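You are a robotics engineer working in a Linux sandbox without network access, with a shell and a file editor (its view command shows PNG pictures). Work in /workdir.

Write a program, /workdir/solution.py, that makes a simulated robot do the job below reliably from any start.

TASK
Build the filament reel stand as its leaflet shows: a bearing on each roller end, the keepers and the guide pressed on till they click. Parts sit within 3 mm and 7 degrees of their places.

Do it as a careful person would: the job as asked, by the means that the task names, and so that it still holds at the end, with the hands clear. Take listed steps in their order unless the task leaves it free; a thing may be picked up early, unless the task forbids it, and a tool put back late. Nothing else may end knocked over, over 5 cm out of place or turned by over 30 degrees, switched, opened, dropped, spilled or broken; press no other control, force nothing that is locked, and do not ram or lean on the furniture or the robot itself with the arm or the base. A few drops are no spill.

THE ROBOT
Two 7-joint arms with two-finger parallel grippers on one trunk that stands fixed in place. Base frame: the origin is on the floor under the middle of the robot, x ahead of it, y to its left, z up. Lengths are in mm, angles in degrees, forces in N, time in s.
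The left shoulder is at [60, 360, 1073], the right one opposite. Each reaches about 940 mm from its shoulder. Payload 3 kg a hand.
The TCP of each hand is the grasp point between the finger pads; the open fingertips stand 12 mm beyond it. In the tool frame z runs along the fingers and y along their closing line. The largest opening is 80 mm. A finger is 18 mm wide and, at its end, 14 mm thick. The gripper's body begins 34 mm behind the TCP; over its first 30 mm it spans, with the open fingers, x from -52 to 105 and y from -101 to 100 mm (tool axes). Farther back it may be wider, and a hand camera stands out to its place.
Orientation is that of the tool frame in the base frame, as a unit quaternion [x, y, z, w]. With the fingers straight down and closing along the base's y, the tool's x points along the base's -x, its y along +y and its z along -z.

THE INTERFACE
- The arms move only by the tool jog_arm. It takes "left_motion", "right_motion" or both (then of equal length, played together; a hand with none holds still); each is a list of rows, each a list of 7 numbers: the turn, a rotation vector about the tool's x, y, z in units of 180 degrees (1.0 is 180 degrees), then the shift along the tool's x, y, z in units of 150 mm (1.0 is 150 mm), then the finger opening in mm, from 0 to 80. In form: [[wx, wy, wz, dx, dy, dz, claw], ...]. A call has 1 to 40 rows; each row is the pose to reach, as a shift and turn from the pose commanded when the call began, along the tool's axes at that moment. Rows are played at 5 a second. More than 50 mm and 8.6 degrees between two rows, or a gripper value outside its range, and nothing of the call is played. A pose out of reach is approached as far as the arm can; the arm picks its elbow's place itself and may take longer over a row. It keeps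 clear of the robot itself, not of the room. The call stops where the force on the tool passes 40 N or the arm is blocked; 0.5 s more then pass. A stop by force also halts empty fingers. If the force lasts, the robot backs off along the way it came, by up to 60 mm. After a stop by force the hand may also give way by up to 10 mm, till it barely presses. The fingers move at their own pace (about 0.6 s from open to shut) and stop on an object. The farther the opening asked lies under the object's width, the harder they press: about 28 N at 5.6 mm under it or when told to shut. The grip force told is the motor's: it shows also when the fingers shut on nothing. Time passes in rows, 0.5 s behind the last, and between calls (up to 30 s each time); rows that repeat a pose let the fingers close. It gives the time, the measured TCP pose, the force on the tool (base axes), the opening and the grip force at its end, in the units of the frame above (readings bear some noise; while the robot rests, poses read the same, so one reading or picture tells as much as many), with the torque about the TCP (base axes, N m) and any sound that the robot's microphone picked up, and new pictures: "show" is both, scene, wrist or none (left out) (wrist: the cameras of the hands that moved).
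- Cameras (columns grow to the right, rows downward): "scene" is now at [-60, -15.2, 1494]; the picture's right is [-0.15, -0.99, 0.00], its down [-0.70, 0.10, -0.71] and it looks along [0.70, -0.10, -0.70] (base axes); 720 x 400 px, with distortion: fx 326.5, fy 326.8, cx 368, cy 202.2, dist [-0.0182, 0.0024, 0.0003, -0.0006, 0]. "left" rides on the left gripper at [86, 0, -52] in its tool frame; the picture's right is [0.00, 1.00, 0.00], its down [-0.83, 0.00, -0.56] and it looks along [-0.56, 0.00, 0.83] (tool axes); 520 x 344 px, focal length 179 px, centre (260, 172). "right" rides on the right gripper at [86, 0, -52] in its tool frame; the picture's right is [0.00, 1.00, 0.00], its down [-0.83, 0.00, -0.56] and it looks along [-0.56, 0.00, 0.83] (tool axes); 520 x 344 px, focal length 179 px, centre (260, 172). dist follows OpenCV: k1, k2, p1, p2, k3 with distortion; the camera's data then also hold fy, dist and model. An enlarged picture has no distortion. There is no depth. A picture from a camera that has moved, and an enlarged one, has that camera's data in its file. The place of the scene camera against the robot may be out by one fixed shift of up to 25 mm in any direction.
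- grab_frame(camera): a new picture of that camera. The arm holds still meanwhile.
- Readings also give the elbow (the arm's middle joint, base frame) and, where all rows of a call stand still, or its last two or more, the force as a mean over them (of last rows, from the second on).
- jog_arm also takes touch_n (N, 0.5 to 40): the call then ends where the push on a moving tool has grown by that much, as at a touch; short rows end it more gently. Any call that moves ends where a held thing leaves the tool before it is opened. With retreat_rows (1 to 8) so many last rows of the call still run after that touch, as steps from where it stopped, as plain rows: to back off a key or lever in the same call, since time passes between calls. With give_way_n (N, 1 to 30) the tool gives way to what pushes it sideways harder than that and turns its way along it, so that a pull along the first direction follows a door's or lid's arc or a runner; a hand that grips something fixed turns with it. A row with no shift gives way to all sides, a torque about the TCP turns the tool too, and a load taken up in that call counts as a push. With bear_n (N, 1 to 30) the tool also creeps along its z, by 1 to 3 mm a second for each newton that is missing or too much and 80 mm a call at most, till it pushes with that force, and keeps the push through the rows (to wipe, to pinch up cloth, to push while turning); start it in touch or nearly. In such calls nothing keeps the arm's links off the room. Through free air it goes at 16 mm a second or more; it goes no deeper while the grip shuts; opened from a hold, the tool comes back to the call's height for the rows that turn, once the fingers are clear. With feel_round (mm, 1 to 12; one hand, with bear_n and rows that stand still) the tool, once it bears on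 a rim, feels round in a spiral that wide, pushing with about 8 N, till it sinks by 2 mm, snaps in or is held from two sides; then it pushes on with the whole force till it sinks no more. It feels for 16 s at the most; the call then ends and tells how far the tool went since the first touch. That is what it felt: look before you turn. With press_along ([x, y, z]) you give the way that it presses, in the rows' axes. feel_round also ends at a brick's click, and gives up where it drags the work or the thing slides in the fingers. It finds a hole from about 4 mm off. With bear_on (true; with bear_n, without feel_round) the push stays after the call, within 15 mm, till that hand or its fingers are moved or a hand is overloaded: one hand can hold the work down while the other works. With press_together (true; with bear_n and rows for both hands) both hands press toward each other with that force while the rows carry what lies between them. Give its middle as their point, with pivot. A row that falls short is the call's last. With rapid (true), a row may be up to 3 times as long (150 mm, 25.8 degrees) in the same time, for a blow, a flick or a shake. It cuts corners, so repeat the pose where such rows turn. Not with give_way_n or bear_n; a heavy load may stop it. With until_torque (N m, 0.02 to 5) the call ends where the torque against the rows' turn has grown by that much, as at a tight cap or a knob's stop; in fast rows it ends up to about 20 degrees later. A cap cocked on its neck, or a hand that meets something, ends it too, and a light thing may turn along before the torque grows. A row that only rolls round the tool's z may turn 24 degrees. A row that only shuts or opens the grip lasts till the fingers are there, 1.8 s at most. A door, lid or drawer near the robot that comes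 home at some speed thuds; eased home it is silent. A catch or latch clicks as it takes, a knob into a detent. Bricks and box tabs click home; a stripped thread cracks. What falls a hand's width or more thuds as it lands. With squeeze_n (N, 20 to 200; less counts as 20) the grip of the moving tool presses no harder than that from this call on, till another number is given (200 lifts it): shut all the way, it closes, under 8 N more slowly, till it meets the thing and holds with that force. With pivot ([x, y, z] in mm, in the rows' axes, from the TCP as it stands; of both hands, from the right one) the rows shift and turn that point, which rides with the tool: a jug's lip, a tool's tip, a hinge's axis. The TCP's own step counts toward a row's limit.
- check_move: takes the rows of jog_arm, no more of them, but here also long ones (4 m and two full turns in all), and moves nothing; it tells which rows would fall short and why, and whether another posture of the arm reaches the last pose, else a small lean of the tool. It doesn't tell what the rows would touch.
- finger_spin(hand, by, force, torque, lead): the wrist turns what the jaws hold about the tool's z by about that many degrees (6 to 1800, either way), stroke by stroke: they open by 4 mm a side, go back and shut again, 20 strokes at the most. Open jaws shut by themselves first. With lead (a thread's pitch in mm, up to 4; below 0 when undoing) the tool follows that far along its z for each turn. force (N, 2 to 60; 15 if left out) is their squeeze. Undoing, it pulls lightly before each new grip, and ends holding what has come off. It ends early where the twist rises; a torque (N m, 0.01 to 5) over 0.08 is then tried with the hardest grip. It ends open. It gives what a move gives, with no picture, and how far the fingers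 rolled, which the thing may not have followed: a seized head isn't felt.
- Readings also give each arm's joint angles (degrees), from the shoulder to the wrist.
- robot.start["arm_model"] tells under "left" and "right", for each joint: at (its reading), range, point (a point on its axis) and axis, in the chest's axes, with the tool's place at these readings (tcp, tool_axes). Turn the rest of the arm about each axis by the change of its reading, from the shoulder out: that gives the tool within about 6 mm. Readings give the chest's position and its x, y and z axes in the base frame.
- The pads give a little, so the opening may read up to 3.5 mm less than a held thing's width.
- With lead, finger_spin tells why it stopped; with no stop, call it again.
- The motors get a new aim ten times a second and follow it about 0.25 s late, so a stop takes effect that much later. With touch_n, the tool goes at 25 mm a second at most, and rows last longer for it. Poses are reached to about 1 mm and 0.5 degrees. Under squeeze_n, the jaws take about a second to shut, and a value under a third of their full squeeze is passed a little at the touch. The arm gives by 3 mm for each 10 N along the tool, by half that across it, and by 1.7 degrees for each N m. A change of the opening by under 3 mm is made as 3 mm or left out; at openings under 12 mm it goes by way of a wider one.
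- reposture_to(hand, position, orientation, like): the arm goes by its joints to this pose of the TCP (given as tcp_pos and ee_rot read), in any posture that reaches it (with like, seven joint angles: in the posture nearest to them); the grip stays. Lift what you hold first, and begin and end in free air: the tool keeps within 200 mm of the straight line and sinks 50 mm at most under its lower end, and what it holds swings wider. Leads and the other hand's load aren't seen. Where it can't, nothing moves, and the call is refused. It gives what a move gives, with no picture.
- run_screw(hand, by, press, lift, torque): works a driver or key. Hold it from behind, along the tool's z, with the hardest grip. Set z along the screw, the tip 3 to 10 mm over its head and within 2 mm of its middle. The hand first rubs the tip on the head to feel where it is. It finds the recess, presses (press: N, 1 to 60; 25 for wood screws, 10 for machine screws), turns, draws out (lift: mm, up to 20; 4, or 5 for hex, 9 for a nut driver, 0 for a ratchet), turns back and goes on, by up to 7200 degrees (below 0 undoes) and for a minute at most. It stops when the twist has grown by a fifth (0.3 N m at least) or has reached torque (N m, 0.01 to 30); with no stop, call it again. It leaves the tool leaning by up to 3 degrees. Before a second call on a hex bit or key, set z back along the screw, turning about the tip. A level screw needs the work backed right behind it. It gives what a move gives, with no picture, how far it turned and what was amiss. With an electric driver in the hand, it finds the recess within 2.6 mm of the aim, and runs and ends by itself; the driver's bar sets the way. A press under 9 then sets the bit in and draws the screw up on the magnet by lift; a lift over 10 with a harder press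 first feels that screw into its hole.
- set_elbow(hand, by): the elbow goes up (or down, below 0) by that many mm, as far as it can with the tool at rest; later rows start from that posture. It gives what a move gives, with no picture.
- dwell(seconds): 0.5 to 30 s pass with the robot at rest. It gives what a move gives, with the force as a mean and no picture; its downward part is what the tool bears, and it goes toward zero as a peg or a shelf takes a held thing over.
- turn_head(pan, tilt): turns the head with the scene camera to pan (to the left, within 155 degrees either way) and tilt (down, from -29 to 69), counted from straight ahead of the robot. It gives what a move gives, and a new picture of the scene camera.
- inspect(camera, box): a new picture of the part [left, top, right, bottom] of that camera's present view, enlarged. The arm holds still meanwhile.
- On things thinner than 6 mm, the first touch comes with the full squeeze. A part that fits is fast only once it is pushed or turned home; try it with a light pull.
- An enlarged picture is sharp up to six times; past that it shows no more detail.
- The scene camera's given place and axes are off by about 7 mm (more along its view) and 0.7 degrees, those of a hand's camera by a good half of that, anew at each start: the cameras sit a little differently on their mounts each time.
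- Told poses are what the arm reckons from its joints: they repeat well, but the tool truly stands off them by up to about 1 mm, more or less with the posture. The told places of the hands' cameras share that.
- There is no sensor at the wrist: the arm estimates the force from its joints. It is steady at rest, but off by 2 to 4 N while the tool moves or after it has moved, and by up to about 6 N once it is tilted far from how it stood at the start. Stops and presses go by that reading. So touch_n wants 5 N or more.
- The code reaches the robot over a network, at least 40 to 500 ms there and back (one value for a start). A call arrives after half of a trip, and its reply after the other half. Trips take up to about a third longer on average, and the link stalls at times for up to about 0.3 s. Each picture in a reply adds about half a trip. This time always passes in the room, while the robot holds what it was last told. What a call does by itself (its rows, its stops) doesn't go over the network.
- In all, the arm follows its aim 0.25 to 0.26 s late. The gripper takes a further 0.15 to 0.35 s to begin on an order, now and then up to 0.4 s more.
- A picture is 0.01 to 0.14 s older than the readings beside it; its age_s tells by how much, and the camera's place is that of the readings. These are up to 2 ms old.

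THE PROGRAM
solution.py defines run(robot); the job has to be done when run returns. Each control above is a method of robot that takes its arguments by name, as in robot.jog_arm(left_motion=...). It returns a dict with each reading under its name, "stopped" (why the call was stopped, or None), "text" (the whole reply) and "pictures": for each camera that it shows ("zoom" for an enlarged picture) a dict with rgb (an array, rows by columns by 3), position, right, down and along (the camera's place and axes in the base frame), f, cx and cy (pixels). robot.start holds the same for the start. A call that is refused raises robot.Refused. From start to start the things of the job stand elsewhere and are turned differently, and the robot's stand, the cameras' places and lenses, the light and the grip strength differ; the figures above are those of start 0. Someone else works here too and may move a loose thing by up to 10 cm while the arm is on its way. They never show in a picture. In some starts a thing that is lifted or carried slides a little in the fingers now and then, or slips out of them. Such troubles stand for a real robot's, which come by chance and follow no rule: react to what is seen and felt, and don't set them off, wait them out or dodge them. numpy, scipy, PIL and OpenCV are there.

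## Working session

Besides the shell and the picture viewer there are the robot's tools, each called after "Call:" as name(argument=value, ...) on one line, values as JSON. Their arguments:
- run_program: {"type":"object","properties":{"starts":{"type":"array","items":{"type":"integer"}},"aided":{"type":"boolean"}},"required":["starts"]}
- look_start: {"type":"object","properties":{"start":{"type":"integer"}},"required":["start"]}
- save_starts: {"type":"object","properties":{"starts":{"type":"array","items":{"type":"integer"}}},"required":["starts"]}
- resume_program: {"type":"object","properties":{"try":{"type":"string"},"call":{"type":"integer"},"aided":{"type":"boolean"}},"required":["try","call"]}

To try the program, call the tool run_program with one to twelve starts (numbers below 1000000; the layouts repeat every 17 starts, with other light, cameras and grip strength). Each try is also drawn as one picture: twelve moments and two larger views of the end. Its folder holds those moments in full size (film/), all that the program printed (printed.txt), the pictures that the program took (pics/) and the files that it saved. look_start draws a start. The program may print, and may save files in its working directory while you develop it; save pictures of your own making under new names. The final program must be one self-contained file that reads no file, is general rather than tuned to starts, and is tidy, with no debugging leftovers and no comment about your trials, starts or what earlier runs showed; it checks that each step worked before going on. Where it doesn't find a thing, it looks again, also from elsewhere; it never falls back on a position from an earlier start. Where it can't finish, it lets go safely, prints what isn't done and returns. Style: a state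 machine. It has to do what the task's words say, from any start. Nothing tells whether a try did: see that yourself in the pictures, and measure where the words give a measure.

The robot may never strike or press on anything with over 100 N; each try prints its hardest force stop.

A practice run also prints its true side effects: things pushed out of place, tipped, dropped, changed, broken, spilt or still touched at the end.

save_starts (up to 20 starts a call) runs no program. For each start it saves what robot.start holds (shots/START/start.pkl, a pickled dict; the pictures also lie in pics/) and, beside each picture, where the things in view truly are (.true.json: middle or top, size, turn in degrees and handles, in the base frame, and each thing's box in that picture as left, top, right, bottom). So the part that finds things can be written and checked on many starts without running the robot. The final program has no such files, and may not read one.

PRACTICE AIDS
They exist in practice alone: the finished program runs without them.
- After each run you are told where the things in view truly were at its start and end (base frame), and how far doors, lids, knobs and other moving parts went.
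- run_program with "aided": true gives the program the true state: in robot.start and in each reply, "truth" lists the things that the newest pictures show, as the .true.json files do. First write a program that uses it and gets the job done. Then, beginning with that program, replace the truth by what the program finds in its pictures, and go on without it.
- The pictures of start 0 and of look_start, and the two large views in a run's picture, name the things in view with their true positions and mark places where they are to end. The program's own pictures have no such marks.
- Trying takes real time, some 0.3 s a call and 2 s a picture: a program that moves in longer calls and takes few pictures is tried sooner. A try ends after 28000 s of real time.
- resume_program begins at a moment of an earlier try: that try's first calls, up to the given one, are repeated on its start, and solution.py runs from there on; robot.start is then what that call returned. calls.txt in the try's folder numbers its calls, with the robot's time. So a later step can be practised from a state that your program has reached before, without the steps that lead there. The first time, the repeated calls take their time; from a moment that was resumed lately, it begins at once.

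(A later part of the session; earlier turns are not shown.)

```bash
cd /workdir && cat src/i_plan.py
```

```text
# ---------------------------------------------------------------- planning grasps and paths

SPARE_OPENING = 11
BASE_RIM = BASE.shape.cloud[BASE.shape.cloud[:, 2] < 3][::2]
DETOURS = [(0, 0), (35, 0), (50, 0.3), (90, 0.6), (130, 0.9)]


def box_gaps(points, boxes):
    """The distance from each point to each (low, high) box."""
    outside = np.abs(points[:, None] - np.mean(boxes, 1)) - np.ptp(boxes, axis=1) / 2
    return length(np.maximum(outside, 0))


@functools.cache
def spares_palm(kind, grasp):
    return box_gaps(apply(inverse(grasp.pose), kind.shape.cloud), PALM).min() > 1


class Obstacles:
    """Some things and the fixed surroundings. Gaps to them are told less a safety margin."""

    def __init__(self, room, things):
        self.room, self.wall = room, room.right - 22
        self.points = np.vstack([room.clutter] + [thing.cloud for thing in things])
        self.tree = cKDTree(self.points, balanced_tree=False)
        self.plan_view = cKDTree(self.points[:, :2], balanced_tree=False)

    def gap(self, points, radius=0.0):
        nearest = self.tree.query(points, distance_upper_bound=radius + 40)[0].min()
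        return min(nearest, points[:, 1].min() - self.wall, points[:, 2].min() - TABLE) - radius

    def clearance(self, points, margin):
        """The room round these points, seen from above; none within a margin of the table's rim."""
        if not self.room.on_table(points, margin).all():
            return -1.0
        return min(40.0, self.plan_view.query(points[:, :2], distance_upper_bound=40)[0].min())

    def hand_gap(self, tool, opening):
        boxes = np.vstack([finger_boxes(opening), PALM])
        margins = np.r_[[1.0] * 6, [3.5] * len(PALM)]
        middles, halves = boxes.mean(1), np.ptp(boxes, axis=1) / 2
        lowest = (apply(tool, middles) - halves @ np.abs(tool[:3, :3]).T).min(0)
        gap = min(lowest[1] - self.wall - 5, 4 * (lowest[2] - TABLE - 0.8), 30)
        if gap < 0:
            return gap
        local = apply(inverse(tool), self.points)
        local = local[(np.abs(local - (26, 0, -74)) < (110, 133, 116)).all(1)]
        return (box_gaps(local, boxes) - margins).min(initial=gap)

    def arm_gap(self, chain, joints):
        tool, points, axes = chain.forward(joints)
        balls = [points[i] + side * axes[i] for i in (3, 5) for side in (-65, 0, 65)]
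        balls += [(points[3] + points[5]) / 2, apply(tool, (0, 0, -205))]
        return self.gap(np.array(balls), 68)


@dataclass
class Reach:
    """A way to have the tool on a part: grip is its pose there, taken from this twin's grasp."""
    twin: np.ndarray
    grip: np.ndarray
    joints: np.ndarray
    cost: float


@dataclass
class Plan:
    """A part goes to its seat or to a spot on the table, or it is slid along a path."""
    hand: Hand
    thing: Thing
    grasp: Grasp
    pick: Reach
    place: Reach = None
    seat: np.ndarray = None
    spot: np.ndarray = None
    path: list = None

    @property
    def tool(self):
        return self.thing.pose @ self.pick.grip

    @property
    def cost(self):
        cost = self.grasp.cost + self.pick.cost
        if self.place:
            cost += self.place.cost + np.abs(self.place.joints - self.pick.joints)[:6].max() / 120
        return cost


def posture_for(hand, tool, obstacles):
    """The easiest joints for a pose of the tool, and their cost."""
    best = None, np.inf
    for swivel in (0, -25, 25, -50, 50):
        if abs(swivel) / 50 >= best[1]:
            break
        joints = hand.chain.solve(tool, swivel)
        slack = hand.chain.slack(joints)
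        if slack > 5 and (gap := obstacles.arm_gap(hand.chain, joints)) > 0:
            cost = abs(swivel) / 50 + max(0, 16 - slack) / 4 + max(0, 25 - gap) / 10
            best = min(best, (joints, cost), key=lambda option: option[1])
    return best


def points_down(tool, grasp):
    return tool[2, 2] < -0.3 and abs(tool[2, 1]) < (0.1 if grasp.by_corner else 0.52)


def best_reach(hand, obstacles, kind, pose, grasp, tips=(), offsets=((0, 0, 0),)):
    """The easiest way to a part at this pose that is free at all the offsets, or None."""
    options, best = [], None
    for twin, (tipped, tip) in itertools.product(kind.twins, enumerate([turn(), *tips])):
        tool = pose @ twin @ tip @ grasp.pose
        if points_down(tool, grasp):
            cost = 7 * abs(tool[2, 1]) + angle_between(tool[:3, 2], -UP) / 30 + 0.7 * bool(tipped)
            options.append((cost, twin, tool))
    for cost, twin, tool in sorted(options, key=lambda option: option[0]):
        if best and cost > best.cost - 0.2:
            break
        gap = min(obstacles.hand_gap(shift(*offset) @ tool, grasp.width + SPARE_OPENING)
                  for offset in offsets)
        cost += max(0, 5 - gap) / 3
        if gap > 0 and not (best and cost > best.cost):
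            joints, strain = posture_for(hand, tool, obstacles)
            if cost + strain < (best.cost if best else np.inf):
                best = Reach(twin, inverse(pose) @ tool, joints, cost + strain)
    return best


def picks(room, hands, things, seating=True):
    """All ways to pick up one of these things, the easiest first."""
    plans = []
    for thing in things:
        obstacles, kind = Obstacles(room, room.others(thing)), thing.kind
        grasps = [grasp for grasp in kind.grasps if spares_palm(kind, grasp)
                  and (grasp.seats or not seating)
                  and (abs(thing.pose[2, 2]) > 0.985 or not grasp.by_corner)]
        for hand, grasp in itertools.product(hands, grasps):
            pick = best_reach(hand, obstacles, kind, thing.pose, grasp, grasp.tips, (0 * UP, 20 * UP))
            if pick:
                pick.cost += room.failures[grasp] + room.failures[hand, kind]
                plans.append(Plan(hand, thing, grasp, pick))
    return sorted(plans, key=lambda plan: plan.cost)


def as_held(hand):
    """The pick that the hand has already made."""
    grasp = replace(hand.load.grasp, pose=inverse(hand.load.hold))
    return Plan(hand, hand.load.thing, grasp, Reach(turn(), grasp.pose, hand.joints, 0.0))


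def plan_seating(room, options, seats):
    """The easiest way from one of these picks straight to a seat; of cheeks, the awkward one's."""
    best = {}
    for thing in dict.fromkeys(plan.thing for plan in options):
        obstacles = Obstacles(room, room.others(thing))
        for plan, seat in itertools.product([p for p in options if p.thing is thing], seats):
            if thing in best and plan.cost > best[thing].cost:
                break
            pose = room.base.pose @ seat
            offsets = [out * pose[:3, 2] for out in ((9, 27) if thing.kind is BEARING else (0,))]
            place = best_reach(plan.hand, obstacles, thing.kind, pose, plan.grasp, (), offsets)
            whole = replace(plan, place=place, seat=seat)
            if place and whole.cost <= best.get(thing, whole).cost:
                best[thing] = whole
    choose = max if options and options[0].thing.kind is CHEEK else min
    return choose(best.values(), key=lambda plan: plan.cost, default=None)


def free_spots(obstacles, kind, stance):
    """Poses in which a part can stand on the table, each with its cost, the best first."""
    rated = []
    for yaw in range(0, 360, 30):
        pose = kind.lying(turn(z=yaw) @ stance @ shift(*-kind.shape.middle))
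        outline = apply(pose, kind.shape.cloud)
        outline = outline[np.unique(outline[:, :2] // 10, axis=0, return_index=True)[1]]
        for x, y in itertools.product(range(550, 830, 20), range(-420, 280, 25)):
            clearance = obstacles.clearance(outline + (x, y, 0), 25)
            cost = np.hypot(x - WORKPLACE[0], (y - WORKPLACE[1]) / 2) / 60 + (40 - clearance) / 7
            if clearance > 9:
                rated.append((cost, shift(x, y) @ pose))
    return sorted(rated, key=lambda pair: pair[0])


def set_downs(room, options, stance):
    """Ways to stand the part of these picks on a free spot in this stance."""
    kind, obstacles = options[0].thing.kind, Obstacles(room, room.others(options[0].thing))
    options = [plan for plan in options
               if any(points_down(stance @ twin @ plan.grasp.pose, plan.grasp) for twin in kind.twins)]
    options.sort(key=lambda plan: plan.cost + 6 * (stance @ plan.grasp.pose)[2, 2])
    for plan, (cost, spot) in itertools.product(options[:10],
                                                options and free_spots(obstacles, kind, stance)[:60]):
        if place := best_reach(plan.hand, obstacles, kind, spot, plan.grasp):
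            yield replace(plan, place=replace(place, cost=place.cost + cost), spot=spot)


def imagined(room, thing, pose):
    """A copy of the room with the thing at this pose, and the thing's copy."""
    room, moved = copy.copy(room), Thing(thing.kind, pose)
    room.things = room.others(thing) + [moved]
    return room, moved


def plan_set_down(room, hands, options, must_serve=False):
    """A way to bring a picked part to a free spot: in its usual stance, on end, or as it lies.

    The best spots are those that serve: from them the part can go straight to a seat.
    """
    def cost_to_seat(plan):
        then, moved = imagined(room, plan.thing, plan.spot)
        onward = plan_seating(then, picks(then, hands, [moved]), room.free_seats(moved.kind))
        return plan.cost + (onward.cost if onward else 100)

    for thing in dict.fromkeys(plan.thing for plan in options):
        own, stances = [plan for plan in options if plan.thing is thing], thing.kind.stances
        for group in (stances[:1], stances[1:], [turn(*turn_of(thing.pose))]):
            plans = [plan for stance in group
                     for plan in itertools.islice(set_downs(room, own, stance), 24)]
            rated = [(cost_to_seat(plan), plan) for plan in sorted(plans, key=lambda p: p.cost)[:14]]
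            cost, plan = min(rated, key=lambda pair: pair[0], default=(np.inf, None))
            if plan and (cost < 100 or not must_serve):
                return plan
    return None


def can_follow(plan, tools, obstacles):
    """Whether the arm can take the tool through these poses from its pick."""
    joints, chain, opening = plan.pick.joints, plan.hand.chain, plan.grasp.width + SPARE_OPENING
    for tool in tools:
        joints = chain.follow(tool, joints)
        if (chain.slack(joints) < 5 or obstacles.hand_gap(tool, opening) < 1
                or obstacles.arm_gap(chain, joints) < 2):
            return False
    return True


def plan_rake(room, hands, thing):
    """A way to slide a part to where it can be picked up, with the fingertips on its top."""
    obstacles, cloud, shape = Obstacles(room, room.others(thing)), thing.cloud, thing.kind.shape
    least, pulls, plans = min(3.0, obstacles.tree.query(cloud)[0].min()) - 0.5, [], []
    for angle in range(0, 360, 15):
        for distance in range(20, 200, 10):
            pull = apply(turn(z=angle), (distance, 0, 0))
            if obstacles.tree.query(cloud[::2] + pull)[0].min() < least:
                break
            stretch = min(length((thing.middle + pull - hand.chain.shoulder)[:2]) for hand in hands)
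            if (clearance := obstacles.clearance(cloud[::3] + pull, 10)) > 0:
                pulls.append((max(0, stretch - 750) / 4 - min(clearance, 24) + distance / 10, pull))
    for along in (0, -0.2, 0.2, -0.45, 0.45):
        point = apply(thing.pose, shape.middle + (along * thing.kind.size[0], 0, 0))
        top = shift(*point[:2], cloud[length((cloud - point)[:, :2]) < 12, 2].max())
        for hand, grasp in itertools.product(hands, TOP.grasps):
            if pick := best_reach(hand, obstacles, TOP, top, grasp):
                pick.grip, pick.cost = inverse(thing.pose) @ top @ pick.grip, pick.cost + 3 * abs(along)
                plans.append(Plan(hand, thing, grasp, pick))
    plans.sort(key=lambda plan: plan.cost)
    for _, pull in sorted(pulls, key=lambda pair: pair[0])[:50]:
        path = line(thing.pose, shift(*pull) @ thing.pose, 15)
        then, moved = imagined(room, thing, path[-1])
        plan = next((p for p in plans if can_follow(p, path @ p.pick.grip, obstacles)), None)
        if plan and (least < 2 or picks(then, hands, [moved], seating=False)):
            return replace(plan, path=path)
    return None


def sliding_paths(start, end):
    """Level paths in short steps: straight there, shifting first, and turning first."""
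    step = step_between(start, end)
    for corners in ([], [nudged(start, step * (1, 1, 1, 0, 0, 0))],
                    [nudged(start, step * (0, 0, 0, 1, 1, 1))]):
        stops = [start, *corners, end]
        yield [pose for a, b in zip(stops, stops[1:]) for pose in line(a, b, 8, 4)]


def plan_drag(room, hands, merit, enough):
    """A way to slide the stand to the nearest pose of enough merit, or else of the most."""
    start = room.base.pose
    around = Obstacles(room, [thing for thing in room.things if thing.seat is None])

    def clearance(pose):
        return around.clearance(apply(pose, BASE_RIM), -10)

    goals = [shift(x, y, start[2, 3]) @ turn(z=yaw) for x in range(588, 790, 22)
             for y in range(-330, 140, 18) for yaw in range(0, 360, 15)]
    goals.sort(key=lambda goal: np.dot(apart(start, goal), (0.01, 0.006)) + 2 * abs(goal[1, 0])
               + length(place_of(goal) - WORKPLACE) / 100)
    topmost = next(parts for kind in (KEEPER, CHEEK, BASE)
                   if (parts := [part for part in room.stand if part.kind is kind]))
    handles = [plan for plan in picks(room, hands, topmost) if abs(plan.tool[2, 1]) < 0.1][:30]
    least, best, most = min(7, clearance(start) - 1), None, merit(start)
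    for goal in goals:
        if most < enough and clearance(goal) > 12 and (count := merit(goal)) > most:
            paths = [path for path in sliding_paths(start, goal)
                     if min(map(clearance, path)) > least]
            for path, plan in itertools.product(paths, handles):
                if can_follow(plan, path[::-2][::-1] @ plan.thing.seat @ plan.pick.grip, around):
                    best, most = replace(plan, path=path), count
                    break
    return best


def plan_drag_into_reach(room, hands, options, seats):
    """A way to slide the stand to where these picks reach as many of the seats as can be."""
    around = Obstacles(room, [thing for thing in room.things if thing.seat is None])
    start, own = room.base.pose, Obstacles(room, room.stand)

    def ways_to(seat):
        for plan in options[:8]:
            out, opening = seat[:3, 2] * plan.grasp.by_corner, plan.grasp.width + SPARE_OPENING
            for tool in seat @ np.array(plan.thing.kind.twins) @ plan.grasp.pose:
                if (points_down(tool, plan.grasp)
                        and own.hand_gap(start @ shift(*9 * out) @ tool, opening) > 0):
                    yield plan.hand, tool, shift(*27 * out) @ tool

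    def seats_in_reach(pose):
        return sum(any(around.hand_gap(pose @ before, 40) > 4 and around.hand_gap(pose @ tool, 40) > 4
                       and posture_for(hand, pose @ tool, around)[1] < 2
                       for hand, tool, before in ways) for ways in approaches)

    approaches = [list(ways_to(seat)) for seat in seats]
    return plan_drag(room, hands, seats_in_reach, sum(map(bool, approaches)))


def plan_drag_away(room, hands, part):
    """A way to slide the stand away from a part that it hems in."""
    near = cKDTree(part.cloud)
    return plan_drag(room, hands, lambda pose: near.query(apply(pose, BASE_RIM))[0].min() // 35, 3)


def plans_for(room, hands, parts, seats):
    """Plans that get one of these parts on toward a seat, the most direct first; some are None."""
    options = picks(room, hands, parts)
    yield plan_seating(room, options, seats)
    any_options = picks(room, hands, parts, seating=False)
    if options and not parts[0].kind.is_round:
        yield plan_set_down(room, hands, any_options, must_serve=True)
    if options:
        yield plan_drag_into_reach(room, hands, options, seats)
    yield plan_set_down(room, hands, any_options)
    for part in parts:
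        yield plan_rake(room, hands, part)
        yield plan_drag_away(room, hands, part)


def plan_look(room, hands, points, dice):
    """A hand, and two poses side by side from which its camera sees these points."""
    around, middle = Obstacles(room, room.things), points.mean(0)
    sample, covers = points[::len(points) // 30 + 1], room.covers([Thing(POST, shift(*middle))])
    options = []
    for yaw, lean in itertools.product(range(0, 360, 45), (0, 20, -20)):
        centre = shift(*middle) @ turn(z=yaw) @ DOWN @ turn(y=lean) @ shift(35, 0, -205)
        stations = [centre @ shift(y=y) for y in (-70, 70)]
        eyes = [place_of(station @ hands[0].mount) for station in stations]
        hidden = sum(Group(covers).hides(eye, sample).mean() for eye in eyes) if covers else 0
        if all(around.hand_gap(tool, 80) > 12 for tool in (centre, *stations)):
            for hand in hands:
                strain = sum(posture_for(hand, station, around)[1] for station in stations)
                cost = strain + 8 * hidden + abs(lean) / 20 + apart(hand.aim, centre)[0] / 400
                options.append((cost + dice.random(), hand, stations))
    cost, hand, stations = min(options, key=lambda option: option[0], default=(np.inf, None, []))
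    return hand, stations if cost < np.inf else []


def lifted(room, hand, tool):
    """The tool's pose, raised until the hand and its load are above everything else."""
    load = hand.load
    points = [box_corners(*box) for box in np.vstack([finger_boxes(hand.opening), PALM])]
    if load:
        points.append(apply(load.hold, load.thing.kind.shape.corners))
    tops = [thing.cloud[:, 2].max() + 15 for thing in room.others(load and load.thing)]
    rise = max([TABLE + 80, *tops]) - apply(tool, np.vstack(points))[:, 2].min()
    return shift(z=max(0, rise)) @ tool


def best_way(room, hand, ends, joints, detours):
    """The poses to swing between instead of these ends, and the posture to swing to."""
    load, chain = hand.load, hand.chain
    obstacles = Obstacles(room, room.others(load and load.thing))

    def gap(joints):
        tool = chain.forward(joints)[0]
        gaps = [obstacles.hand_gap(tool, hand.opening), obstacles.arm_gap(chain, joints)]
        if load:
            gaps.append(obstacles.gap(apply(tool @ load.hold, load.thing.kind.shape.cloud[::3])))
        return min(gaps)

    ways = []
    for rise, inward in detours:
        vias = [shift(*inward * (WORKPLACE - (60, 0, 0) - place_of(end))[:2], rise) @ end
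                for end in ends]
        first, last = chain.follow(vias[0], hand.joints), chain.follow(vias[1], joints)
        if first is not None and chain.slack(last) > 1:
            count = int(np.abs(last - first).max() / 5) + 5
            gaps = [gap(joints) for joints in np.linspace(first, last, count)]
            ways.append((min(gaps), vias, last))
            if min(gaps) > min(16, max(4, gaps[0] - 2), max(4, gaps[-1] - 2)):
                break
    least, vias, last = max(ways, key=lambda way: way[0], default=(0, None, None))
    if least <= 0:
        raise Setback(f"the {hand.side} arm has no free way")
    return vias, last


def travel(room, hand, target, joints=None):
    """Brings the tool to cruising height above the target, clear of everything on the way."""
    if joints is None:
        joints = posture_for(hand, target, Obstacles(room, room.things))[0]
    if joints is None:
        raise Setback(f"the {hand.side} arm has no posture for its goal")
    for lowest in (0, 2, 4):
        ends = [lifted(room, hand, pose) for pose in (hand.aim, target)]
        vias, last = best_way(room, hand, ends, joints, DETOURS[lowest:])
        hand.through(ends[0], vias[0])
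        if np.abs(last - hand.joints).max() < 1.5 or hand.swing(vias[1], last):
            return hand.through(ends[1])
    raise Setback(f"the {hand.side} arm finds no way to its goal")
```

```bash
cd /workdir && cat src/j_work.py src/k_main.py; cat exp/dev.py exp/drop.py exp/p1.py exp/p2.py; cat /tmp/x.py; cat tools/*.sh
```

```text
# ---------------------------------------------------------------- handling the parts

FIRM_TOUCH = 11
LIGHT_TOUCH = 7
DITHERS = [(0, 0), (1, 0), (-1, 0), (0, 1), (0, -1), (2, 0), (-2, 0)]


def lower_onto(hand, tool):
    """Lowers the open fingers round a part."""
    if hand.aim[2, 3] > tool[2, 3] + 30:
        hand.through(shift(z=hand.aim[2, 3] - tool[2, 3]) @ tool, shift(z=26) @ tool)
    if hand.go(tool, 5, touch_n=FIRM_TOUCH):
        raise Setback("the fingers met something on their way down")


def feel_for(hand, tool):
    """Lowers the shut fingers until they touch a part, about at this pose."""
    hand.opening = 0.0
    hand.through(shift(z=hand.aim[2, 3] - tool[2, 3]) @ tool, shift(z=18) @ tool, pace=15)
    if not (hand.go(shift(z=4) @ tool, 4, touch_n=FIRM_TOUCH)
            or hand.go(shift(z=-5) @ tool, 1.1, touch_n=LIGHT_TOUCH)):
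        raise Setback("no part was felt")


def close_on(hand, thing, grasp, opening=0):
    def holds():
        least = 0.7 * grasp.width if grasp.on_edges else grasp.width
        return least - 2.3 < hand.width + 1 < grasp.width + 2.3 + 2 * grasp.on_edges

    hand.grip(opening)
    if not holds() or grasp.on_edges:
        hand.play([hand.aim] * 3)
    note("closed", hand.width)
    if not holds():
        raise Setback(f"the fingers did not close well on the {thing.kind.name}")
    hand.load = Load(thing, grasp, inverse(grasp.pose))


def take_part(plan):
    hand = plan.hand
    hand.grip(plan.grasp.width + SPARE_OPENING + 25 * abs(plan.tool[2, 1]) * bool(plan.grasp.tips))
    lower_onto(hand, plan.tool)
    close_on(hand, plan.thing, plan.grasp)


def take_bearing(room, plan):
    """Feels for the bearing's top, then pinches its upper rim with the corners of the pads."""
    hand, thing = plan.hand, plan.thing
    feel_for(hand, shift(z=CORNER_BITE) @ plan.tool)
    level_felt = hand.pose[2, 3] - hand.offset[2] - CORNER_BITE
    note("felt", level_felt - plan.tool[2, 3])
    hand.back_off(7 * UP, 4)
    hand.grip(plan.grasp.width + SPARE_OPENING)
    if abs(level_felt + hand.offset[2] - plan.tool[2, 3]) > 3.5 or not locate(room, hand, thing):
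        raise Setback("the bearing is not where it seemed to be")
    tool = plan.tool
    tool[2, 3] = level_felt + hand.offset[2]
    hand.go(tool, 3)
    for _ in range(3):
        excess = hand.pose[2, 3] - tool[2, 3]
        note("~excess", excess)
        if abs(excess) < 0.45:
            break
        hand.through(shift(z=3) @ hand.aim, shift(z=-excess / 2) @ hand.aim, pace=3)
    close_on(hand, thing, plan.grasp, plan.grasp.width - 5)
    hand.go(shift(z=12) @ hand.aim, 3)


def put_down(room, plan):
    """Lowers the load until it stands on its spot, and lets it go."""
    hand, thing = plan.hand, plan.thing

    def tool(up):
        return shift(z=up) @ plan.spot @ plan.place.twin @ inverse(hand.load.hold)

    hand.go(tool(45), 15)
    fit_load(room, hand, hand.look(thing.corners, margin=14))
    hand.go(tool(20), 10)
    hand.go(tool(5), 4, touch_n=FIRM_TOUCH) or hand.go(tool(-6), 1.3, touch_n=LIGHT_TOUCH)
    note("stood", hand.pose[2, 3] - tool(0)[2, 3])
    let_go(hand, unit(UP - hand.aim[:3, 2]))


def let_go(hand, way_out=UP):
    hand.grip(min(80, hand.width + SPARE_OPENING))
    hand.back_off(45 * way_out, 12)
    hand.grip(80)


def sight_seat(room, plan, far_view):
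    """The pose that the held part is to get, as the parts that take it show it from close by."""
    hand, kind = plan.hand, plan.thing.kind
    goal = Thing(kind, room.base.pose @ plan.seat @ plan.place.twin)
    tool = goal.pose @ inverse(hand.load.hold)
    aside = unit(tool[:3, 1] * (1, 1, 0)) * np.sign(tool[:2, 1] @ (room.base.middle - goal.middle)[:2])
    hand.go(shift(*22 * aside * (kind not in (POST, GUIDE)) + (kind.entry + 13) * UP) @ tool, 20)
    view = hand.look(np.vstack([goal.corners, plan.thing.corners]), margin=22)
    check_load(room, hand, view)
    near = cKDTree(goal.cloud)
    takers = [part for part in room.stand if near.query(part.cloud)[0].min() < 4]
    base = fit_stand(room, [far_view, view], takers, 1.5, goal.middle)
    if base is None:
        base = fit_stand(room, [view], takers, 4, goal.middle)
    if base is None:
        raise Setback(f"the seat of the {kind.name} is not seen")
    return base @ plan.seat


def press_home(hand, kind):
    """Presses the held part down; tells whether it clicked, if it is one that does."""
    for _ in range(2 if kind.clicks else kind.press > 0):
        if not hand.clicked:
            hand.press(kind.press)
            note("pressed", hand.pose[2, 3], hand.clicked)
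    return hand.clicked or not kind.clicks


def seat_from_above(room, plan, far_view):
    """Lines the held part up by sight, lowers it into its seat and presses it home."""
    hand, kind = plan.hand, plan.thing.kind
    goal = sight_seat(room, plan, far_view)
    outward, hand.clicked = goal[:3, 1] * (kind is KEEPER), False
    for dither in DITHERS:
        tool = shift(*0.4 * outward) @ goal @ plan.place.twin @ inverse(hand.load.hold)
        tool = shift(*apply(turn(z=heading(tool[:3, 1]) - 90), (*dither, 0))) @ tool
        hand.through(shift(z=kind.entry + 11) @ tool, shift(z=kind.entry + 4) @ tool, pace=10)
        hand.go(shift(z=-2.5) @ tool, 2, touch_n=LIGHT_TOUCH)
        note("touch", hand.pose[2, 3] - tool[2, 3], hand.pose[2, 3])
        is_in = hand.pose[2, 3] - tool[2, 3] < (4 if kind.clicks else 3)
        if is_in and press_home(hand, kind, outward):
            return let_go(hand)
        hand.back_off((5 + 0.35 * kind.press * is_in) * UP, 3)
    raise Setback(f"the {kind.name} does not go home")


def sight_pin(room, plan, goal):
    """The bearing's goal, moved across its axis to where the roller's pin is seen, and the view."""
    hand = plan.hand
    view = hand.look(np.vstack([apply(goal, BEARING.shape.corners), plan.thing.corners]))
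    check_load(room, hand, view)
    fit = Fit([(view, PIN_TIP)], goal, flat_spread(1, 0.01), goal, [plan.thing.solid], 4000)
    note("pin", fit)
    return (fit.pose if fit.merit > 0.5 else None), view


def is_on_pin(room, plan, goal):
    """Whether the pin fills the held bearing's bore, so that no blue of the cheek shows in it."""
    pin, view = sight_pin(room, plan, goal)
    bore = apply(plan.thing.pose, circles([3, 3.3, 3.6], 3.4).tails)
    blue = view.read(view.painted("blue", room.wood), bore).mean()
    note("miss", blue, *([] if pin is None else [place_of(inverse(pin) @ plan.thing.pose), place_of(inverse(goal) @ plan.thing.pose)]))
    return pin is not None and blue < 0.08 and length((inverse(pin) @ plan.thing.pose)[:2, 3]) < 1.4


def seat_bearing(room, plan):
    """Lines the bearing up with the roller's pin by sight, starts it on and pushes it flush."""
    hand = plan.hand

    def tool(out, up=0.5):
        return shift(z=up) @ goal @ shift(z=out) @ inverse(hold)

    for _ in range(4):
        goal, hold = room.base.pose @ plan.seat @ plan.place.twin, hand.load.hold
        for stops in ([(22, 30), (13, 16)], [(13,), (10.5,)]):
            hand.through(*[tool(*stop) for stop in stops], pace=12)
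            pin, hold = sight_pin(room, plan, goal)[0], hand.load.hold
            goal = goal if pin is None else pin
        if pin is not None:
            hand.through(tool(12.5), tool(9), tool(2.2), pace=1.7)
            if is_on_pin(room, plan, goal):
                break
        hand.go(tool(13), 3)
        hand.go(lifted(room, hand, tool(22)))
        locate_stand(room, hand)
    else:
        raise Setback("the bearing does not go onto its pin")
    hand.go(tool(0.8), 1)
    hand.grip(30)
    hold = inverse(plan.grasp.pose)
    hand.go(tool(10), 4)
    hand.grip(0)
    hand.go(tool(CORNER_BITE - 1.4), 2, touch_n=FIRM_TOUCH)
    hand.back_off(10 * goal[:3, 2], 3)
    hand.opening = 60.0
    hand.go(tool(18, 35), 12)


def drag_stand(room, plan):
    """Slides the stand over the table by one of its parts."""
    hand, grip = plan.hand, plan.thing.seat @ plan.pick.grip
    take_part(plan)
    path = [levelled(pose, (hand.aim @ inverse(grip))[2, 3]) @ grip for pose in plan.path]
    try:
        hand.play(line(hand.aim, path[0], 8, 4) + path[1:], touch_n=20)
    finally:
        hand.load, plan.thing.lost = None, False
        room.move_stand(hand.pose @ inverse(grip))
    let_go(hand)


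def rake_part(plan):
    """Bears lightly on a part with the shut fingertips, and slides it along."""
    hand = plan.hand
    feel_for(hand, plan.tool)
    grip = inverse(plan.thing.pose) @ hand.aim
    pull = place_of(plan.path[-1]) - place_of(plan.thing.pose)
    hand.play([hand.aim] * 3 + line(hand.aim, shift(*pull[:2]) @ hand.aim, 5), bear_n=8,
              press_along=(-UP @ hand.aim[:3, :3]).tolist())
    hand.aim, plan.thing.pose = hand.pose, hand.pose @ inverse(grip)
    hand.back_off(40 * UP, 8)
    hand.grip(80)


# ---------------------------------------------------------------- the job, as a state machine

PARKS = {"left": shift(400, 500, 1130) @ DOWN, "right": shift(340, -360, 1280) @ DOWN}
LOOKOUTS = [("right", shift(620, -190, 1040) @ DOWN),
            ("left", shift(630, 50, 1000) @ DOWN),
            ("right", shift(700, -330, 980) @ turn(z=90) @ DOWN),
            ("right", shift(690, -150, 990) @ turn(z=170) @ DOWN),
            ("left", shift(680, 120, 980) @ turn(z=-90) @ DOWN)]
MOST_SETBACKS = 20
MOST_PLANS = 70
MOST_DEAD_ENDS = 3


class Job:
    """Each state is a method that returns the next state."""

    def __init__(self, robot):
        self.troubles = Setback, robot.Refused
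        self.hands = [Hand(robot, side) for side in ("right", "left")]
        self.room = self.plan = None
        self.setbacks = self.plans = self.dead_ends = 0
        self.dice = np.random.default_rng(0)

    def run(self):
        state = self.start
        while state:
            try:
                note("== " + state.__name__, self)
                state = state()
            except self.troubles as trouble:
                print("Setback:", trouble)
                self.setbacks += 1
                state = self.recover if self.setbacks < MOST_SETBACKS else self.finish

    def hand(self, side):
        return next(hand for hand in self.hands if hand.side == side)

    def bring(self, hand, target, joints=None):
        """Parks the other hand, and brings this one above the target."""
        for other in self.hands:
            if other is not hand and max(apart(other.aim, PARKS[other.side])) > 5:
                travel(self.room, other, PARKS[other.side])
        travel(self.room, hand, target, joints)
        if not hand.load:
            hand.grip(80)
            if not hand.calibrated:
                hand.calibrate()

    def examine(self, kind, points, hints, known=None):
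        """Looks at these points from two sides for a part, which then replaces the known one."""
        room, views = self.room, []
        hand, stations = plan_look(room, self.hands, points, self.dice)
        for station in stations:
            self.bring(hand, station)
            views.append(hand.look(points, margin=14))
        if known:
            room.forget(known)
        if views and (thing := spot(room, kind, views, points, hints)):
            settle(thing)
            room.adopt(thing)

    def start(self):
        for side, target in (("left", PARKS["left"]), LOOKOUTS[0]):
            hand = self.hand(side)
            if not hand.swing(target, hand.chain.solve(target)):
                hand.go(target)
            hand.calibrate()
        near_view = hand.overview()
        hand.go(shift(x=100) @ hand.aim)
        self.room = Room(near_view, hand.overview())
        return self.survey

    def survey(self):
        """Looks over the table, from one place after another while a part is missing."""
        room, examined = self.room, []
        for side, target in LOOKOUTS:
            hand = self.hand(side)
            self.bring(hand, target)
            overview = hand.overview()
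            if room.stand:
                locate_stand(room, hand)
            forget_moved(room, overview)
            if not self.plans:
                search(room, hand, overview)
            while self.plans and (lead := next_lead(room, overview, examined)):
                self.examine(*lead)
            if not room.missing():
                break
        return self.choose

    def choose(self):
        """Plans the leaflet's next step, or a move that makes it possible."""
        room = self.room
        kind, seats = room.next_step()
        self.plans += 1
        if kind is None or self.plans > MOST_PLANS or self.dead_ends >= MOST_DEAD_ENDS:
            return self.finish
        parts = room.loose(kind) if room.stand else []
        if plan := next(filter(None, plans_for(room, self.hands, parts, seats)), None):
            self.plan, self.dead_ends = plan, 0
            return self.take if not plan.path else self.rake if plan.thing in parts else self.drag
        self.dead_ends += 1
        for part in parts:
            part.lost = True
        raise Setback(f"no {kind.name} is found that can be fitted")

    def approach(self):
        """Goes above the plan's part and looks at it; the state to go on with if it has moved."""
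        plan, expected = self.plan, self.plan.thing.pose
        self.bring(plan.hand, plan.tool, plan.pick.joints)
        if not locate(self.room, plan.hand, plan.thing):
            return self.review
        distance, angle = apart(expected, plan.thing.pose)
        return self.choose if distance > 8 or angle > 12 else None

    def take(self):
        room, plan = self.room, self.plan
        try:
            if state := self.approach():
                return state
            take_bearing(room, plan) if plan.grasp.by_corner else take_part(plan)
        except Setback:
            room.failures.update([plan.grasp, (plan.hand, plan.thing.kind)])
            plan.thing.lost = True
            raise
        return self.set_down if plan.seat is None else self.fit

    def rake(self):
        if state := self.approach():
            return state
        self.plan.thing.lost = True
        rake_part(self.plan)
        return self.review

    def drag(self):
        plan = self.plan
        self.bring(plan.hand, plan.tool, plan.pick.joints)
        if not locate_stand(self.room, plan.hand):
            return self.survey
        drag_stand(self.room, plan)
        return self.choose if locate_stand(self.room, plan.hand) else self.survey

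    def set_down(self):
        plan = self.plan
        self.bring(plan.hand, plan.spot @ plan.place.grip, plan.place.joints)
        plan.thing.lost = True
        put_down(self.room, plan)
        return self.review

    def review(self):
        """Looks how the plan's part lies now."""
        thing = self.plan.thing
        around = np.vstack([thing.cloud + offset for offset in rectangle(12, 12, 0)])
        self.examine(thing.kind, around, [thing.pose], known=thing)
        return self.survey if thing.kind in self.room.missing() else self.choose

    def fit(self):
        room, plan = self.room, self.plan
        hand, thing, goal = plan.hand, plan.thing, room.base.pose @ plan.seat
        hand.load.tries += 1
        approach = goal @ shift(z=22) if thing.kind is BEARING else goal
        self.bring(hand, approach @ plan.place.grip, plan.place.joints)
        view = hand.look(np.vstack([thing.corners, room.base.corners]), margin=12)
        check_load(room, hand, view)
        if not locate_stand(room, hand, view):
            raise Setback("the stand is not where it was")
        if thing.kind is BEARING:
            seat_bearing(room, plan)
        else:
            seat_from_above(room, plan, view)
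        if not confirm_seat(room, hand, thing, plan.seat):
            raise Setback(f"the {thing.kind.name} does not sit in its place")
        return self.choose

    def recover(self):
        """Gets the hands clear. A held part is tried again or set down; else all is surveyed."""
        room = self.room
        for hand in self.hands if room else []:
            if not hand.load and lifted(room, hand, hand.aim)[2, 3] > hand.aim[2, 3] + 3:
                let_go(hand)
            hand.back_off(place_of(lifted(room, hand, hand.aim)) - place_of(hand.aim), 10)
            if hand.load:
                held, seats = [as_held(hand)], room.free_seats(hand.load.thing.kind)
                if hand.load.grasp.seats and hand.load.tries < 3:
                    if plan := plan_seating(room, held, seats):
                        self.plan = plan
                        return self.fit
                self.plan = plan_set_down(room, self.hands, held)
                return self.set_down if self.plan else self.finish
        return self.survey if room else self.start

    def finish(self):
        """Sets down what a hand still holds, takes the hands away, and tells what is left."""
        room = self.room
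        for hand in self.hands if room else []:
            try:
                if hand.load and (plan := plan_set_down(room, [], [as_held(hand)])):
                    travel(room, hand, plan.spot @ plan.place.grip, plan.place.joints)
                    put_down(room, plan)
                elif not hand.load and hand.opening < 50:
                    let_go(hand)
                travel(room, hand, PARKS[hand.side])
            except self.troubles as trouble:
                print("Could not park:", trouble)
        fitted = collections.Counter(part.kind for part in (room.stand if room else []))
        left = [f"{len(seats) - fitted[kind]} x {kind.name}" for kind, seats in STEPS
                if fitted[kind] < len(seats)]
        print("Not done, still to be fitted: " + ", ".join(left) if left else "The stand is built.")


def run(robot):
    Job(robot).run()


# ---- development only
import pickle, time, os, zlib, traceback
np.set_printoptions(precision=2, suppress=True, linewidth=200)
DEV = dict(n=0, calls=0, t=0, truth={}, out='.', log=[], t0=time.time())
def _say(*a): DEV['log'].append(' '.join(map(str, a)))
def _overlay(view, outlines, pose, text):
    im = (255 * (cv2.cvtColor(view.rgb, cv2.COLOR_RGB2BGR) / 255.) ** .75).astype(np.uint8)
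    for o in outlines:
        for x, y in o.drawn(pose)[0].round().astype(int):
            if 0 <= x < 519 and 0 <= y < 343: im[y, x] = (0, 255, 0); im[y + 1, x] = (0, 255, 0)
    cv2.putText(im, text, (3, 14), 0, 0.5, (0, 255, 255), 1)
    return im
def note(tag, *args):
    words = []
    for a in args:
        if isinstance(a, (Fit, View)):
            DEV['n'] += 1; n = DEV['n']
            if isinstance(a, View):
                cv2.imwrite(f"{DEV['out']}/o{n:03d}.jpg", _overlay(a, [], None, f'{n} {tag}')); words.append(f'#{n}'); continue
            d = inverse(a.frame) @ a.pose @ inverse(a.guess) @ a.frame
            words.append(f'#{n} s{a.score:.2f} m{a.merit:.2f} at{place_of(a.pose).round(1)} d{np.r_[place_of(d), turn_of(d)].round(2)}')
            if a.outlines: cv2.imwrite(f"{DEV['out']}/o{n:03d}.jpg", _overlay(a.outlines[-1].view, a.outlines[-1:], a.pose, f'{n} {tag} {a.score:.2f}'))
            if 'keep' in DEV: DEV['keep'][n] = a
        elif isinstance(a, Hand):
            if a.load:
                for x in ((-55, 55) if a.load.thing.kind is KEEPER else (0,)):
                    note(tag + ' view', a.look(apply(a.load.thing.pose, box_corners((x - 14, -8, -14), (x + 14, 12, 8)))))
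        elif isinstance(a, Job):
            DEV['job'] = a; p = a.plan
            if tag[3:] in ('take', 'drag', 'rake'):
                T = p.tool
                words.append(f"{p.thing.kind.name} {p.hand.side} at{place_of(T).round()} lean{angle_between(T[:3,2],-UP):.0f} cost{p.cost:.1f}" + (f' seat{place_of(p.seat)}' if p.seat is not None else f' to{step_between(np.eye(4),p.path[-1] if p.path else p.spot).round()}' if p.path or p.spot is not None else ''))
            words.append(f"t{DEV['t']:.0f}")
        else: words.append(str(np.round(a, 2)) if not isinstance(a, (str, bool)) else str(a))
    _say(f"c{DEV['calls']}", tag, *words)
class Taped:
    def __init__(s, robot): s.robot, s.start, s.Refused, s.tape = robot, robot.start, robot.Refused, [robot.start]
    def __getattr__(s, name):
        def call(**kw):
            DEV['calls'] += 1
            try: r = getattr(s.robot, name)(**kw)
            except s.Refused as e: s.tape.append((name, kw, str(e))); raise
            small = dict(r, pictures={k: dict(p, rgb=cv2.imencode('.png', p['rgb'])[1]) for k, p in r.get('pictures', {}).items()})
            s.tape.append((name, kw, small)); DEV['t'] = r.get('t', DEV['t'])
            for l in r.get('text', '').splitlines():
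                if l.startswith('heard'): _say(f"c{DEV['calls']}", '   ', l)
            if r.get('stopped') and 'touch_n' not in kw: _say(f"c{DEV['calls']}", '    STOP', r['stopped'])
            return r
        return call
_print = print
def print(*a): _say('!!', *a); _print(*a)
STATE = None
def go_on(job): job.run()
def restore(robot):
    import io, base64
    class U(pickle.Unpickler):
        def persistent_load(s, p):
            t, v = p
            if t == 'v': return View(dict(rgb=np.zeros((344, 520, 3), np.uint8), f=v[0], cx=v[1][0] + .5, cy=v[1][1] + .5), np.eye(4))
            return globals()[v] if t == 'g' else STEPS[v[0]][1][v[1]] if t == 's' else robot if t == 'r' else (Setback, robot.Refused)
    job = U(io.BytesIO(zlib.decompress(base64.b85decode(STATE[1])))).load()
    job.start = getattr(job, STATE[0]); job.setbacks = 0
    return job
def run(robot):
    taped = Taped(robot)
    try: go_on(restore(taped) if STATE else Job(taped))
    except Exception: print(traceback.format_exc()[-900:])
    _print(f"real {time.time()-DEV['t0']:.0f}s cpu {time.process_time():.0f}s")
    pickle.dump(taped.tape, open('tape.pkl', 'wb')); open('log.txt', 'w').write('\n'.join(DEV['log']) + '\n')

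# development only: lets go of parts on purpose, to practise the recoveries
def butter(job, drops, until=None):
    """drops: {kind name: [(lift, roll, share of the way) or None for each pick]}"""
    fit, choose = job.fit, job.choose
    def fit_():
        plan = job.plan; hand = plan.hand; todo = drops.get(plan.thing.kind.name)
        d = todo.pop(0) if todo and not hand.load.tries else None
        if not d: return fit()
        lift, roll, share = d
        hand.go(shift(z=lift) @ hand.aim)
        to = share * (place_of(job.room.base.pose @ plan.seat) - place_of(hand.aim)) * (1, 1, 0)
        if roll or share: hand.go(shift(*to) @ hand.aim @ turn(x=roll))
        thing = hand.load.thing; hand.grip(60); thing.lost = True; hand.grip(0)
        raise Setback(f'(test drop {thing.kind.name} {np.round(d, 1)})')
    def choose_():
        return job.finish if until is not None and job.room.next_step()[0] is until else choose()
    fit_.__name__, choose_.__name__ = 'fit', 'choose'
    job.fit, job.choose = fit_, choose_
exec(open('/workdir/exp/lib.py').read())
class R: pass
def setup(s):
    r=R();r.start=pickle.load(open(f'/workdir/shots/{s}/start.pkl','rb'))
    hands=[Hand(r,'right'),Hand(r,'left')]
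    p=r.start['pictures']['right'];h=hands[0]
    g=Shape([f for lo,hi in [*finger_boxes(81)+[(-4,-4,-4),(4,4,4)],((-24,-103,-50),(24,103,-33))] for f in block(*zip(lo,hi))])
    room=Room(View(p,campose(p),[(g,h.pose)]))
    room.front,room.right=520,(-625 if s==5 else -525);vars(room).update(pickle.load(open('/workdir/exp/rooms.pkl','rb')).get(s,{}))
    room.things=[Thing(*true_pose(t)) for t in layout_things(s) if true_pose(t)[0] and 'board' not in t['name']];room.place_boards()
    room.base.seat=turn()
    return room,hands
def step(room,hands):
    kind,seats=room.next_step();parts=room.loose(kind)
    plan=next(filter(None,plans_for(room,hands,parts,seats)),None)
    if not plan: return f' STUCK {kind.name}'
    tag=f'{plan.hand.side[0].upper()}{angle_between(plan.tool[:3,2],-UP):.0f}/{plan.cost:.0f}'
    if plan.seat is not None:
        plan.thing.seat=plan.seat;room.move_stand(room.base.pose);return f' {kind.name[:2]}'+tag
    if plan.spot is not None:
        plan.thing.pose=plan.spot
        if kind is KEEPER and plan.spot[2,2]>.9 and plan.spot[2,3]<755: plan.thing.pose=KEEPER.lying(plan.spot@turn(x=30))
        return f' SET{tag}{plan.thing.middle.round().astype(int)}'
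    if plan.thing in parts:
        out=f' RAKE{tag}{step_between(plan.thing.pose,plan.path[-1])[:2].round().astype(int)}';plan.thing.pose=plan.path[-1];return out
    out=f' DRAG{step_between(room.base.pose,plan.path[-1])[[0,1,5]].round().astype(int)}';room.move_stand(plan.path[-1]);return out
if 'p1.py' in sys.argv[0]:
  for s in map(int,sys.argv[1:]):
    room,hands=setup(s)
    out=f'{s} ({room.back.min():.0f}):';t0=time.time()
    for it in range(25):
        if not room.next_step()[0]: break
        out+=step(room,hands)
        if 'STUCK' in out: break
    print(out,f'{time.time()-t0:.0f}s',flush=True)
"""p2.py kind n layouts... : random drops, offline"""
exec(open('/workdir/exp/p1.py').read())
import copy
kind=globals()[sys.argv[1].upper()];N=int(sys.argv[2])
LIES={CHEEK:[turn(x=90),turn(x=-90)],KEEPER:[turn(x=30),turn(x=90),turn(x=-90),turn(x=180)],BEARING:[turn()],ROLLER:[turn(z=90)@turn(y=90)],POST:[turn(y=90)],GUIDE:[turn(x=90),turn(y=87),turn()]}
for s in map(int,sys.argv[3:]):
    room,hands=setup(s)
    while room.next_step()[0] is not kind: step(room,hands)
    saved=[(t,t.pose,t.seat) for t in room.things]
    for i in range(N):
        rng=np.random.default_rng(100*s+i)
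        for t,p,se in saved: t.pose,t.seat=p,se
        for _ in range(i%COUNTS[kind]):
            n=len(room.stand)
            while len(room.stand)==n: step(room,hands)
        parts=room.loose(kind);plan=plan_seating(room,picks(room,hands,parts),room.next_step()[1]);th=plan.thing if plan else parts[0]
        ob=Obstacles(room,room.others(th));p0=th.pose;m0=th.middle;big=length(kind.size)>100
        for k in range(999):
            P=turn(z=heading(p0[:3,0])+rng.normal()*(10+k/5 if big else 200))@LIES[kind][rng.integers(len(LIES[kind]))]@shift(*-kind.shape.middle)
            P=shift(*m0[:2]+rng.normal(size=2)*(25+k/3))@P
            boards=[b for b in room.things if not b.kind.colour and (abs(apply(inverse(b.pose)@P,kind.shape.middle)[:2])<b.kind.shape.high[:2]).all()]
            th.pose=kind.lying(P,TABLE+10*bool(boards))
            c=th.cloud;pts=ob.points[(ob.points[:,2]>c[:,2].min()+1)&(ob.points[:,2]<TABLE+40)]
            if cKDTree(pts[:,:2]).query(c[:,:2])[0].min()>3 and room.on_table(c,0).all(): break
        out=f'{s}.{i} {th.middle.round().astype(int)} {heading(th.pose[:3,0]):.0f}:';t0=time.time()
        for it in range(9):
            if room.next_step()[0] is not kind: break
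            out+=step(room,hands)
            if 'STUCK' in out: break
        else: out+=' LOOP'
        print(out.replace('[ ','[').replace('  ',' '),f'{time.time()-t0:.0f}s',flush=True)
def go_on(job):
    butter(job, dict(roller=[(50, 0, 0), None, None, (60, 0, 0.35)], bearing=[(30, 0, 0), None, (60, 0, 0.3), None, None, (50, 0, 0.6)]), KEEPER); job.run()
#!/bin/sh
cd /workdir; cat src/*.py "$@" > solution.py; python -m py_compile solution.py
#!/bin/sh
cd /workdir; cat src/a_math.py src/b_shape.py src/e_kin.py exp/hand0.py "$@" > solution.py
#!/bin/sh
# lg.sh RUN before after [max]
grep -v '~' /workdir/runs/$1/log.txt | grep -B$2 -A$3 -m${4:-1} '!! Set' | sed -E 's/ +/ /g; s/\[ /[/g; s/ m[0-9.]+ / /; s/( -?0\.){3,} ?\]/]/' | cut -c1-140
#!/bin/sh
# sh.sh RUN from to : short log between calls
awk -v a=${2:-0} -v b=${3:-99999} '/^c[0-9]+ /{n=substr($1,2)+0} n>=a && n<=b' /workdir/runs/$1*/log.txt | grep -v '~' | grep -vE "${4:-^c[0-9]+ (stand|calibrate|== recover|== choose)}" | sed -E 's/ +/ /g; s/\[ /[/g; s/ m[0-9.]+ / /; s/( -?0\.){3,} ?\]/]/; s/([0-9]{3})\.[0-9]+/\1/g' | cut -c1-130
```

```bash
cd /workdir && sed -i 's/press_home(hand, kind, outward)/press_home(hand, kind)/' src/j_work.py && sed -i 's/room=Room(View(p,campose(p),\[(g,h.pose)\]))/v=View(p,campose(p),[(g,h.pose)]);room=Room(v,v)/' exp/p1.py && cat exp/lib.py && tools/b.sh exp/dev.py exp/drop.py /tmp/x.py && (timeout 500 python exp/p2.py cheek 1 12 15 > /tmp/p2.txt 2>&1 &  timeout 550 python exp/p1.py 0 1 2 3 4 5 6 7 8 9 10 11 12 13 14 15 16; wait; cat /tmp/p2.txt)
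```

```text
import sys,pickle,glob,time,json
for f in sorted(glob.glob('/workdir/src/*.py')): exec(compile(open(f).read(),f,'exec'))
sys.path.insert(0,'/workdir/tools')
from mont import mont
np.set_printoptions(precision=2,suppress=True,linewidth=200)
def campose(p): return pose_from([p['right'],p['down'],p['along']],p['position'])
def canvas(view,sc=1.0,g=0.75):
    im=cv2.resize(cv2.cvtColor(view.rgb,cv2.COLOR_RGB2BGR),None,fx=sc,fy=sc,interpolation=cv2.INTER_CUBIC)
    return (255*(im/255.)**g).astype(np.uint8)
def dots(im,uv,sc=1.0,col=(0,255,0)):
    for u in (uv+0.5)*sc-0.5:
        x,y=int(round(u[0])),int(round(u[1]))
        if 0<=x<im.shape[1] and 0<=y<im.shape[0]: im[y,x]=col
    return im
def over(view,shape,pose,sc=1.0,im=None,col=(0,255,0),covers=()):
    if im is None: im=canvas(view,sc)
    o=Outline(view,shape,pose,covers,2000)
    return dots(im,o.drawn(pose)[0],sc,col)
def label(im,t): cv2.putText(im,t,(3,14),0,0.45,(0,255,255),1);return im
from layouts import things as layout_things
def true_pose(t):
    n=t['name'];c=t['centre'];Y=turn(z=t['yaw'])
    if n=='reel stand base': return BASE,shift(c[0],c[1],TABLE)@Y@shift(-17.5)
    if n=='side cheek': return CHEEK,shift(c[0],c[1],c[2]-23.5 if c[2]>766 else TABLE)@Y
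    if n=='reel roller': return ROLLER,shift(*c)@Y@turn(z=90)@turn(y=90)
    if n=='black-sealed bearing': return BEARING,shift(c[0],c[1],761.5)
    if n=='bearing keeper': return KEEPER,shift(c[0],c[1],c[2]-.5)@Y@shift(0,-1.5)
    if n=='guide post': return POST,shift(c[0],c[1],c[2]-27)@Y
    if n=='filament guide': return GUIDE,shift(c[0],c[1],c[2]-14)@Y
    if n=='roller parts board': return ROLLER_BOARD,shift(c[0],c[1],TABLE)@Y@turn(z=90)
    if n=='keeper board': return KEEPER_BOARD,shift(c[0],c[1],TABLE)@Y@turn(z=90)
    return None,None
from replay import replay,folder
def note(*a): pass
0 (992): chR10/1 chR0/0 roL0/0 roL20/2 beR55/4 beL55/5 DRAG[12 -6 68] beL55/3 beL55/5 keR0/0 keR0/0 poR10/1 guR0/1 20s
1 (892): chR17/3 chR0/0 roL0/0 roL20/2 beL55/3 beR55/4 DRAG[-28 -16 -94] beR55/4 beR50/5 keR0/0 keR0/0 poR0/0 guR0/0 20s
2 (982): chR20/6 chR0/0 roL10/1 roL20/2 beR55/4 beL60/5 beL60/6 DRAG[-17 -11 -58] beR55/4 keR0/0 keR0/0 poR0/0 guR0/0 19s
3 (952): chR26/5 chR0/0 roL0/0 roR20/4 beR55/4 beR55/5 DRAG[  10   15 -126] beR55/4 beR50/5 keR0/0 keR0/0 poR10/2 guR0/2 19s
4 (927): chR26/7 chR0/0 roL0/0 roL10/1 beL55/3 beL55/4 beR55/9 DRAG[ -2 -12 -64] beR50/5 keR0/0 keR0/1 poR0/0 guR30/3 17s
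5 (967): chR17/4 chR0/0 roL10/2 roR30/10 beR55/4 beL55/4 DRAG[ -27   42 -104] beR55/4 beR55/4 keR0/0 keR0/0 poR10/1 guR0/3 18s
6 (957): chR10/3 chR0/0 roL0/0 roR30/11 beR55/4 beL60/4 beL60/6 DRAG[ 3 27 12] beR55/4 keR0/0 keR0/0 poR0/2 guR0/0 18s
7 (957): chR17/4 chR0/0 roL0/0 roL10/3 beR55/3 beR55/5 DRAG[-34 -30  50] beL55/4 beL55/4 keR0/0 keR0/0 poR20/2 guR20/4 19s
8 (917): chR17/4 chR0/0 roL0/0 roL20/3 beR55/4 beR55/4 beL55/4 beL55/4 keR0/0 keR0/1 poR20/2 guR10/1 14s
9 (982): chR0/0 chR0/0 roL0/1 roL10/1 beR60/5 DRAG[ 49  -3 -76] beL55/3 beR55/4 beR50/5 keR0/0 keR0/0 poL0/0 guR0/0 22s
10 (987): chR20/4 chR0/0 roL0/0 roL10/1 beL55/3 beR55/4 beL60/4 DRAG[ 13  30 -27] beR60/5 keR0/0 keR0/0 poR0/0 guR20/2 19s
11 (927): chR17/4 chR0/0 roL0/1 roL20/3 beR55/3 beL55/4 beL60/4 DRAG[-23  14  -2] beR55/4 keR0/0 keR0/0 poR0/1 guR0/0 18s
12 (877): chR20/4 chR0/0 roL0/0 roL30/12 beL55/4 beR60/6 SETR0/2[ 650 -245  743] SETL0/2[590 -95 743] SETR0/2[ 650 -245  743] SETR0/2[ 650 -245  743] SETR0/2[ 650 -245  743] SETR0/2[ 650 -245  743] SETR0/2[ 650 -245  743] SETR0/2[ 650 -245  743] SETR0/2[ 650 -245  743] SETR0/2[ 650 -245  743] SETR0/2[ 650 -245  743] SETR0/2[ 650 -245  743] SETR0/2[ 650 -245  743] SETR0/2[ 650 -245  743] SETR0/2[ 650 -245  743] SETR0/2[ 650 -245  743] SETR0/2[ 650 -245  743] SETR0/2[ 650 -245  743] SETR0/2[ 650 -245  743] 277s
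13 (892): chR26/6 chR0/0 roL0/0 DRAG[-31  -6  14] roL20/3 beL55/4 beR60/6 beR60/7 DRAG[-22 -36   0] beL55/6 keR0/0 keR0/1 poR0/0 guR30/3 23s
14 (967): chR17/4 chR0/0 roL0/0 roL40/16 beL55/3 beL55/4 DRAG[-9 -3 73] beL55/3 beL55/4 keR0/0 keR0/1 poR40/10 guR0/2 20s
12.0 [809 -51 746] -94: chR0/0 DRAG[-108  66  -6] SETR40/8[690 -195 820] chR70/4 39s
15.0 [907 -1 746] -97: chR0/0 DRAG[-27 11  5] STUCK cheek 6s
```

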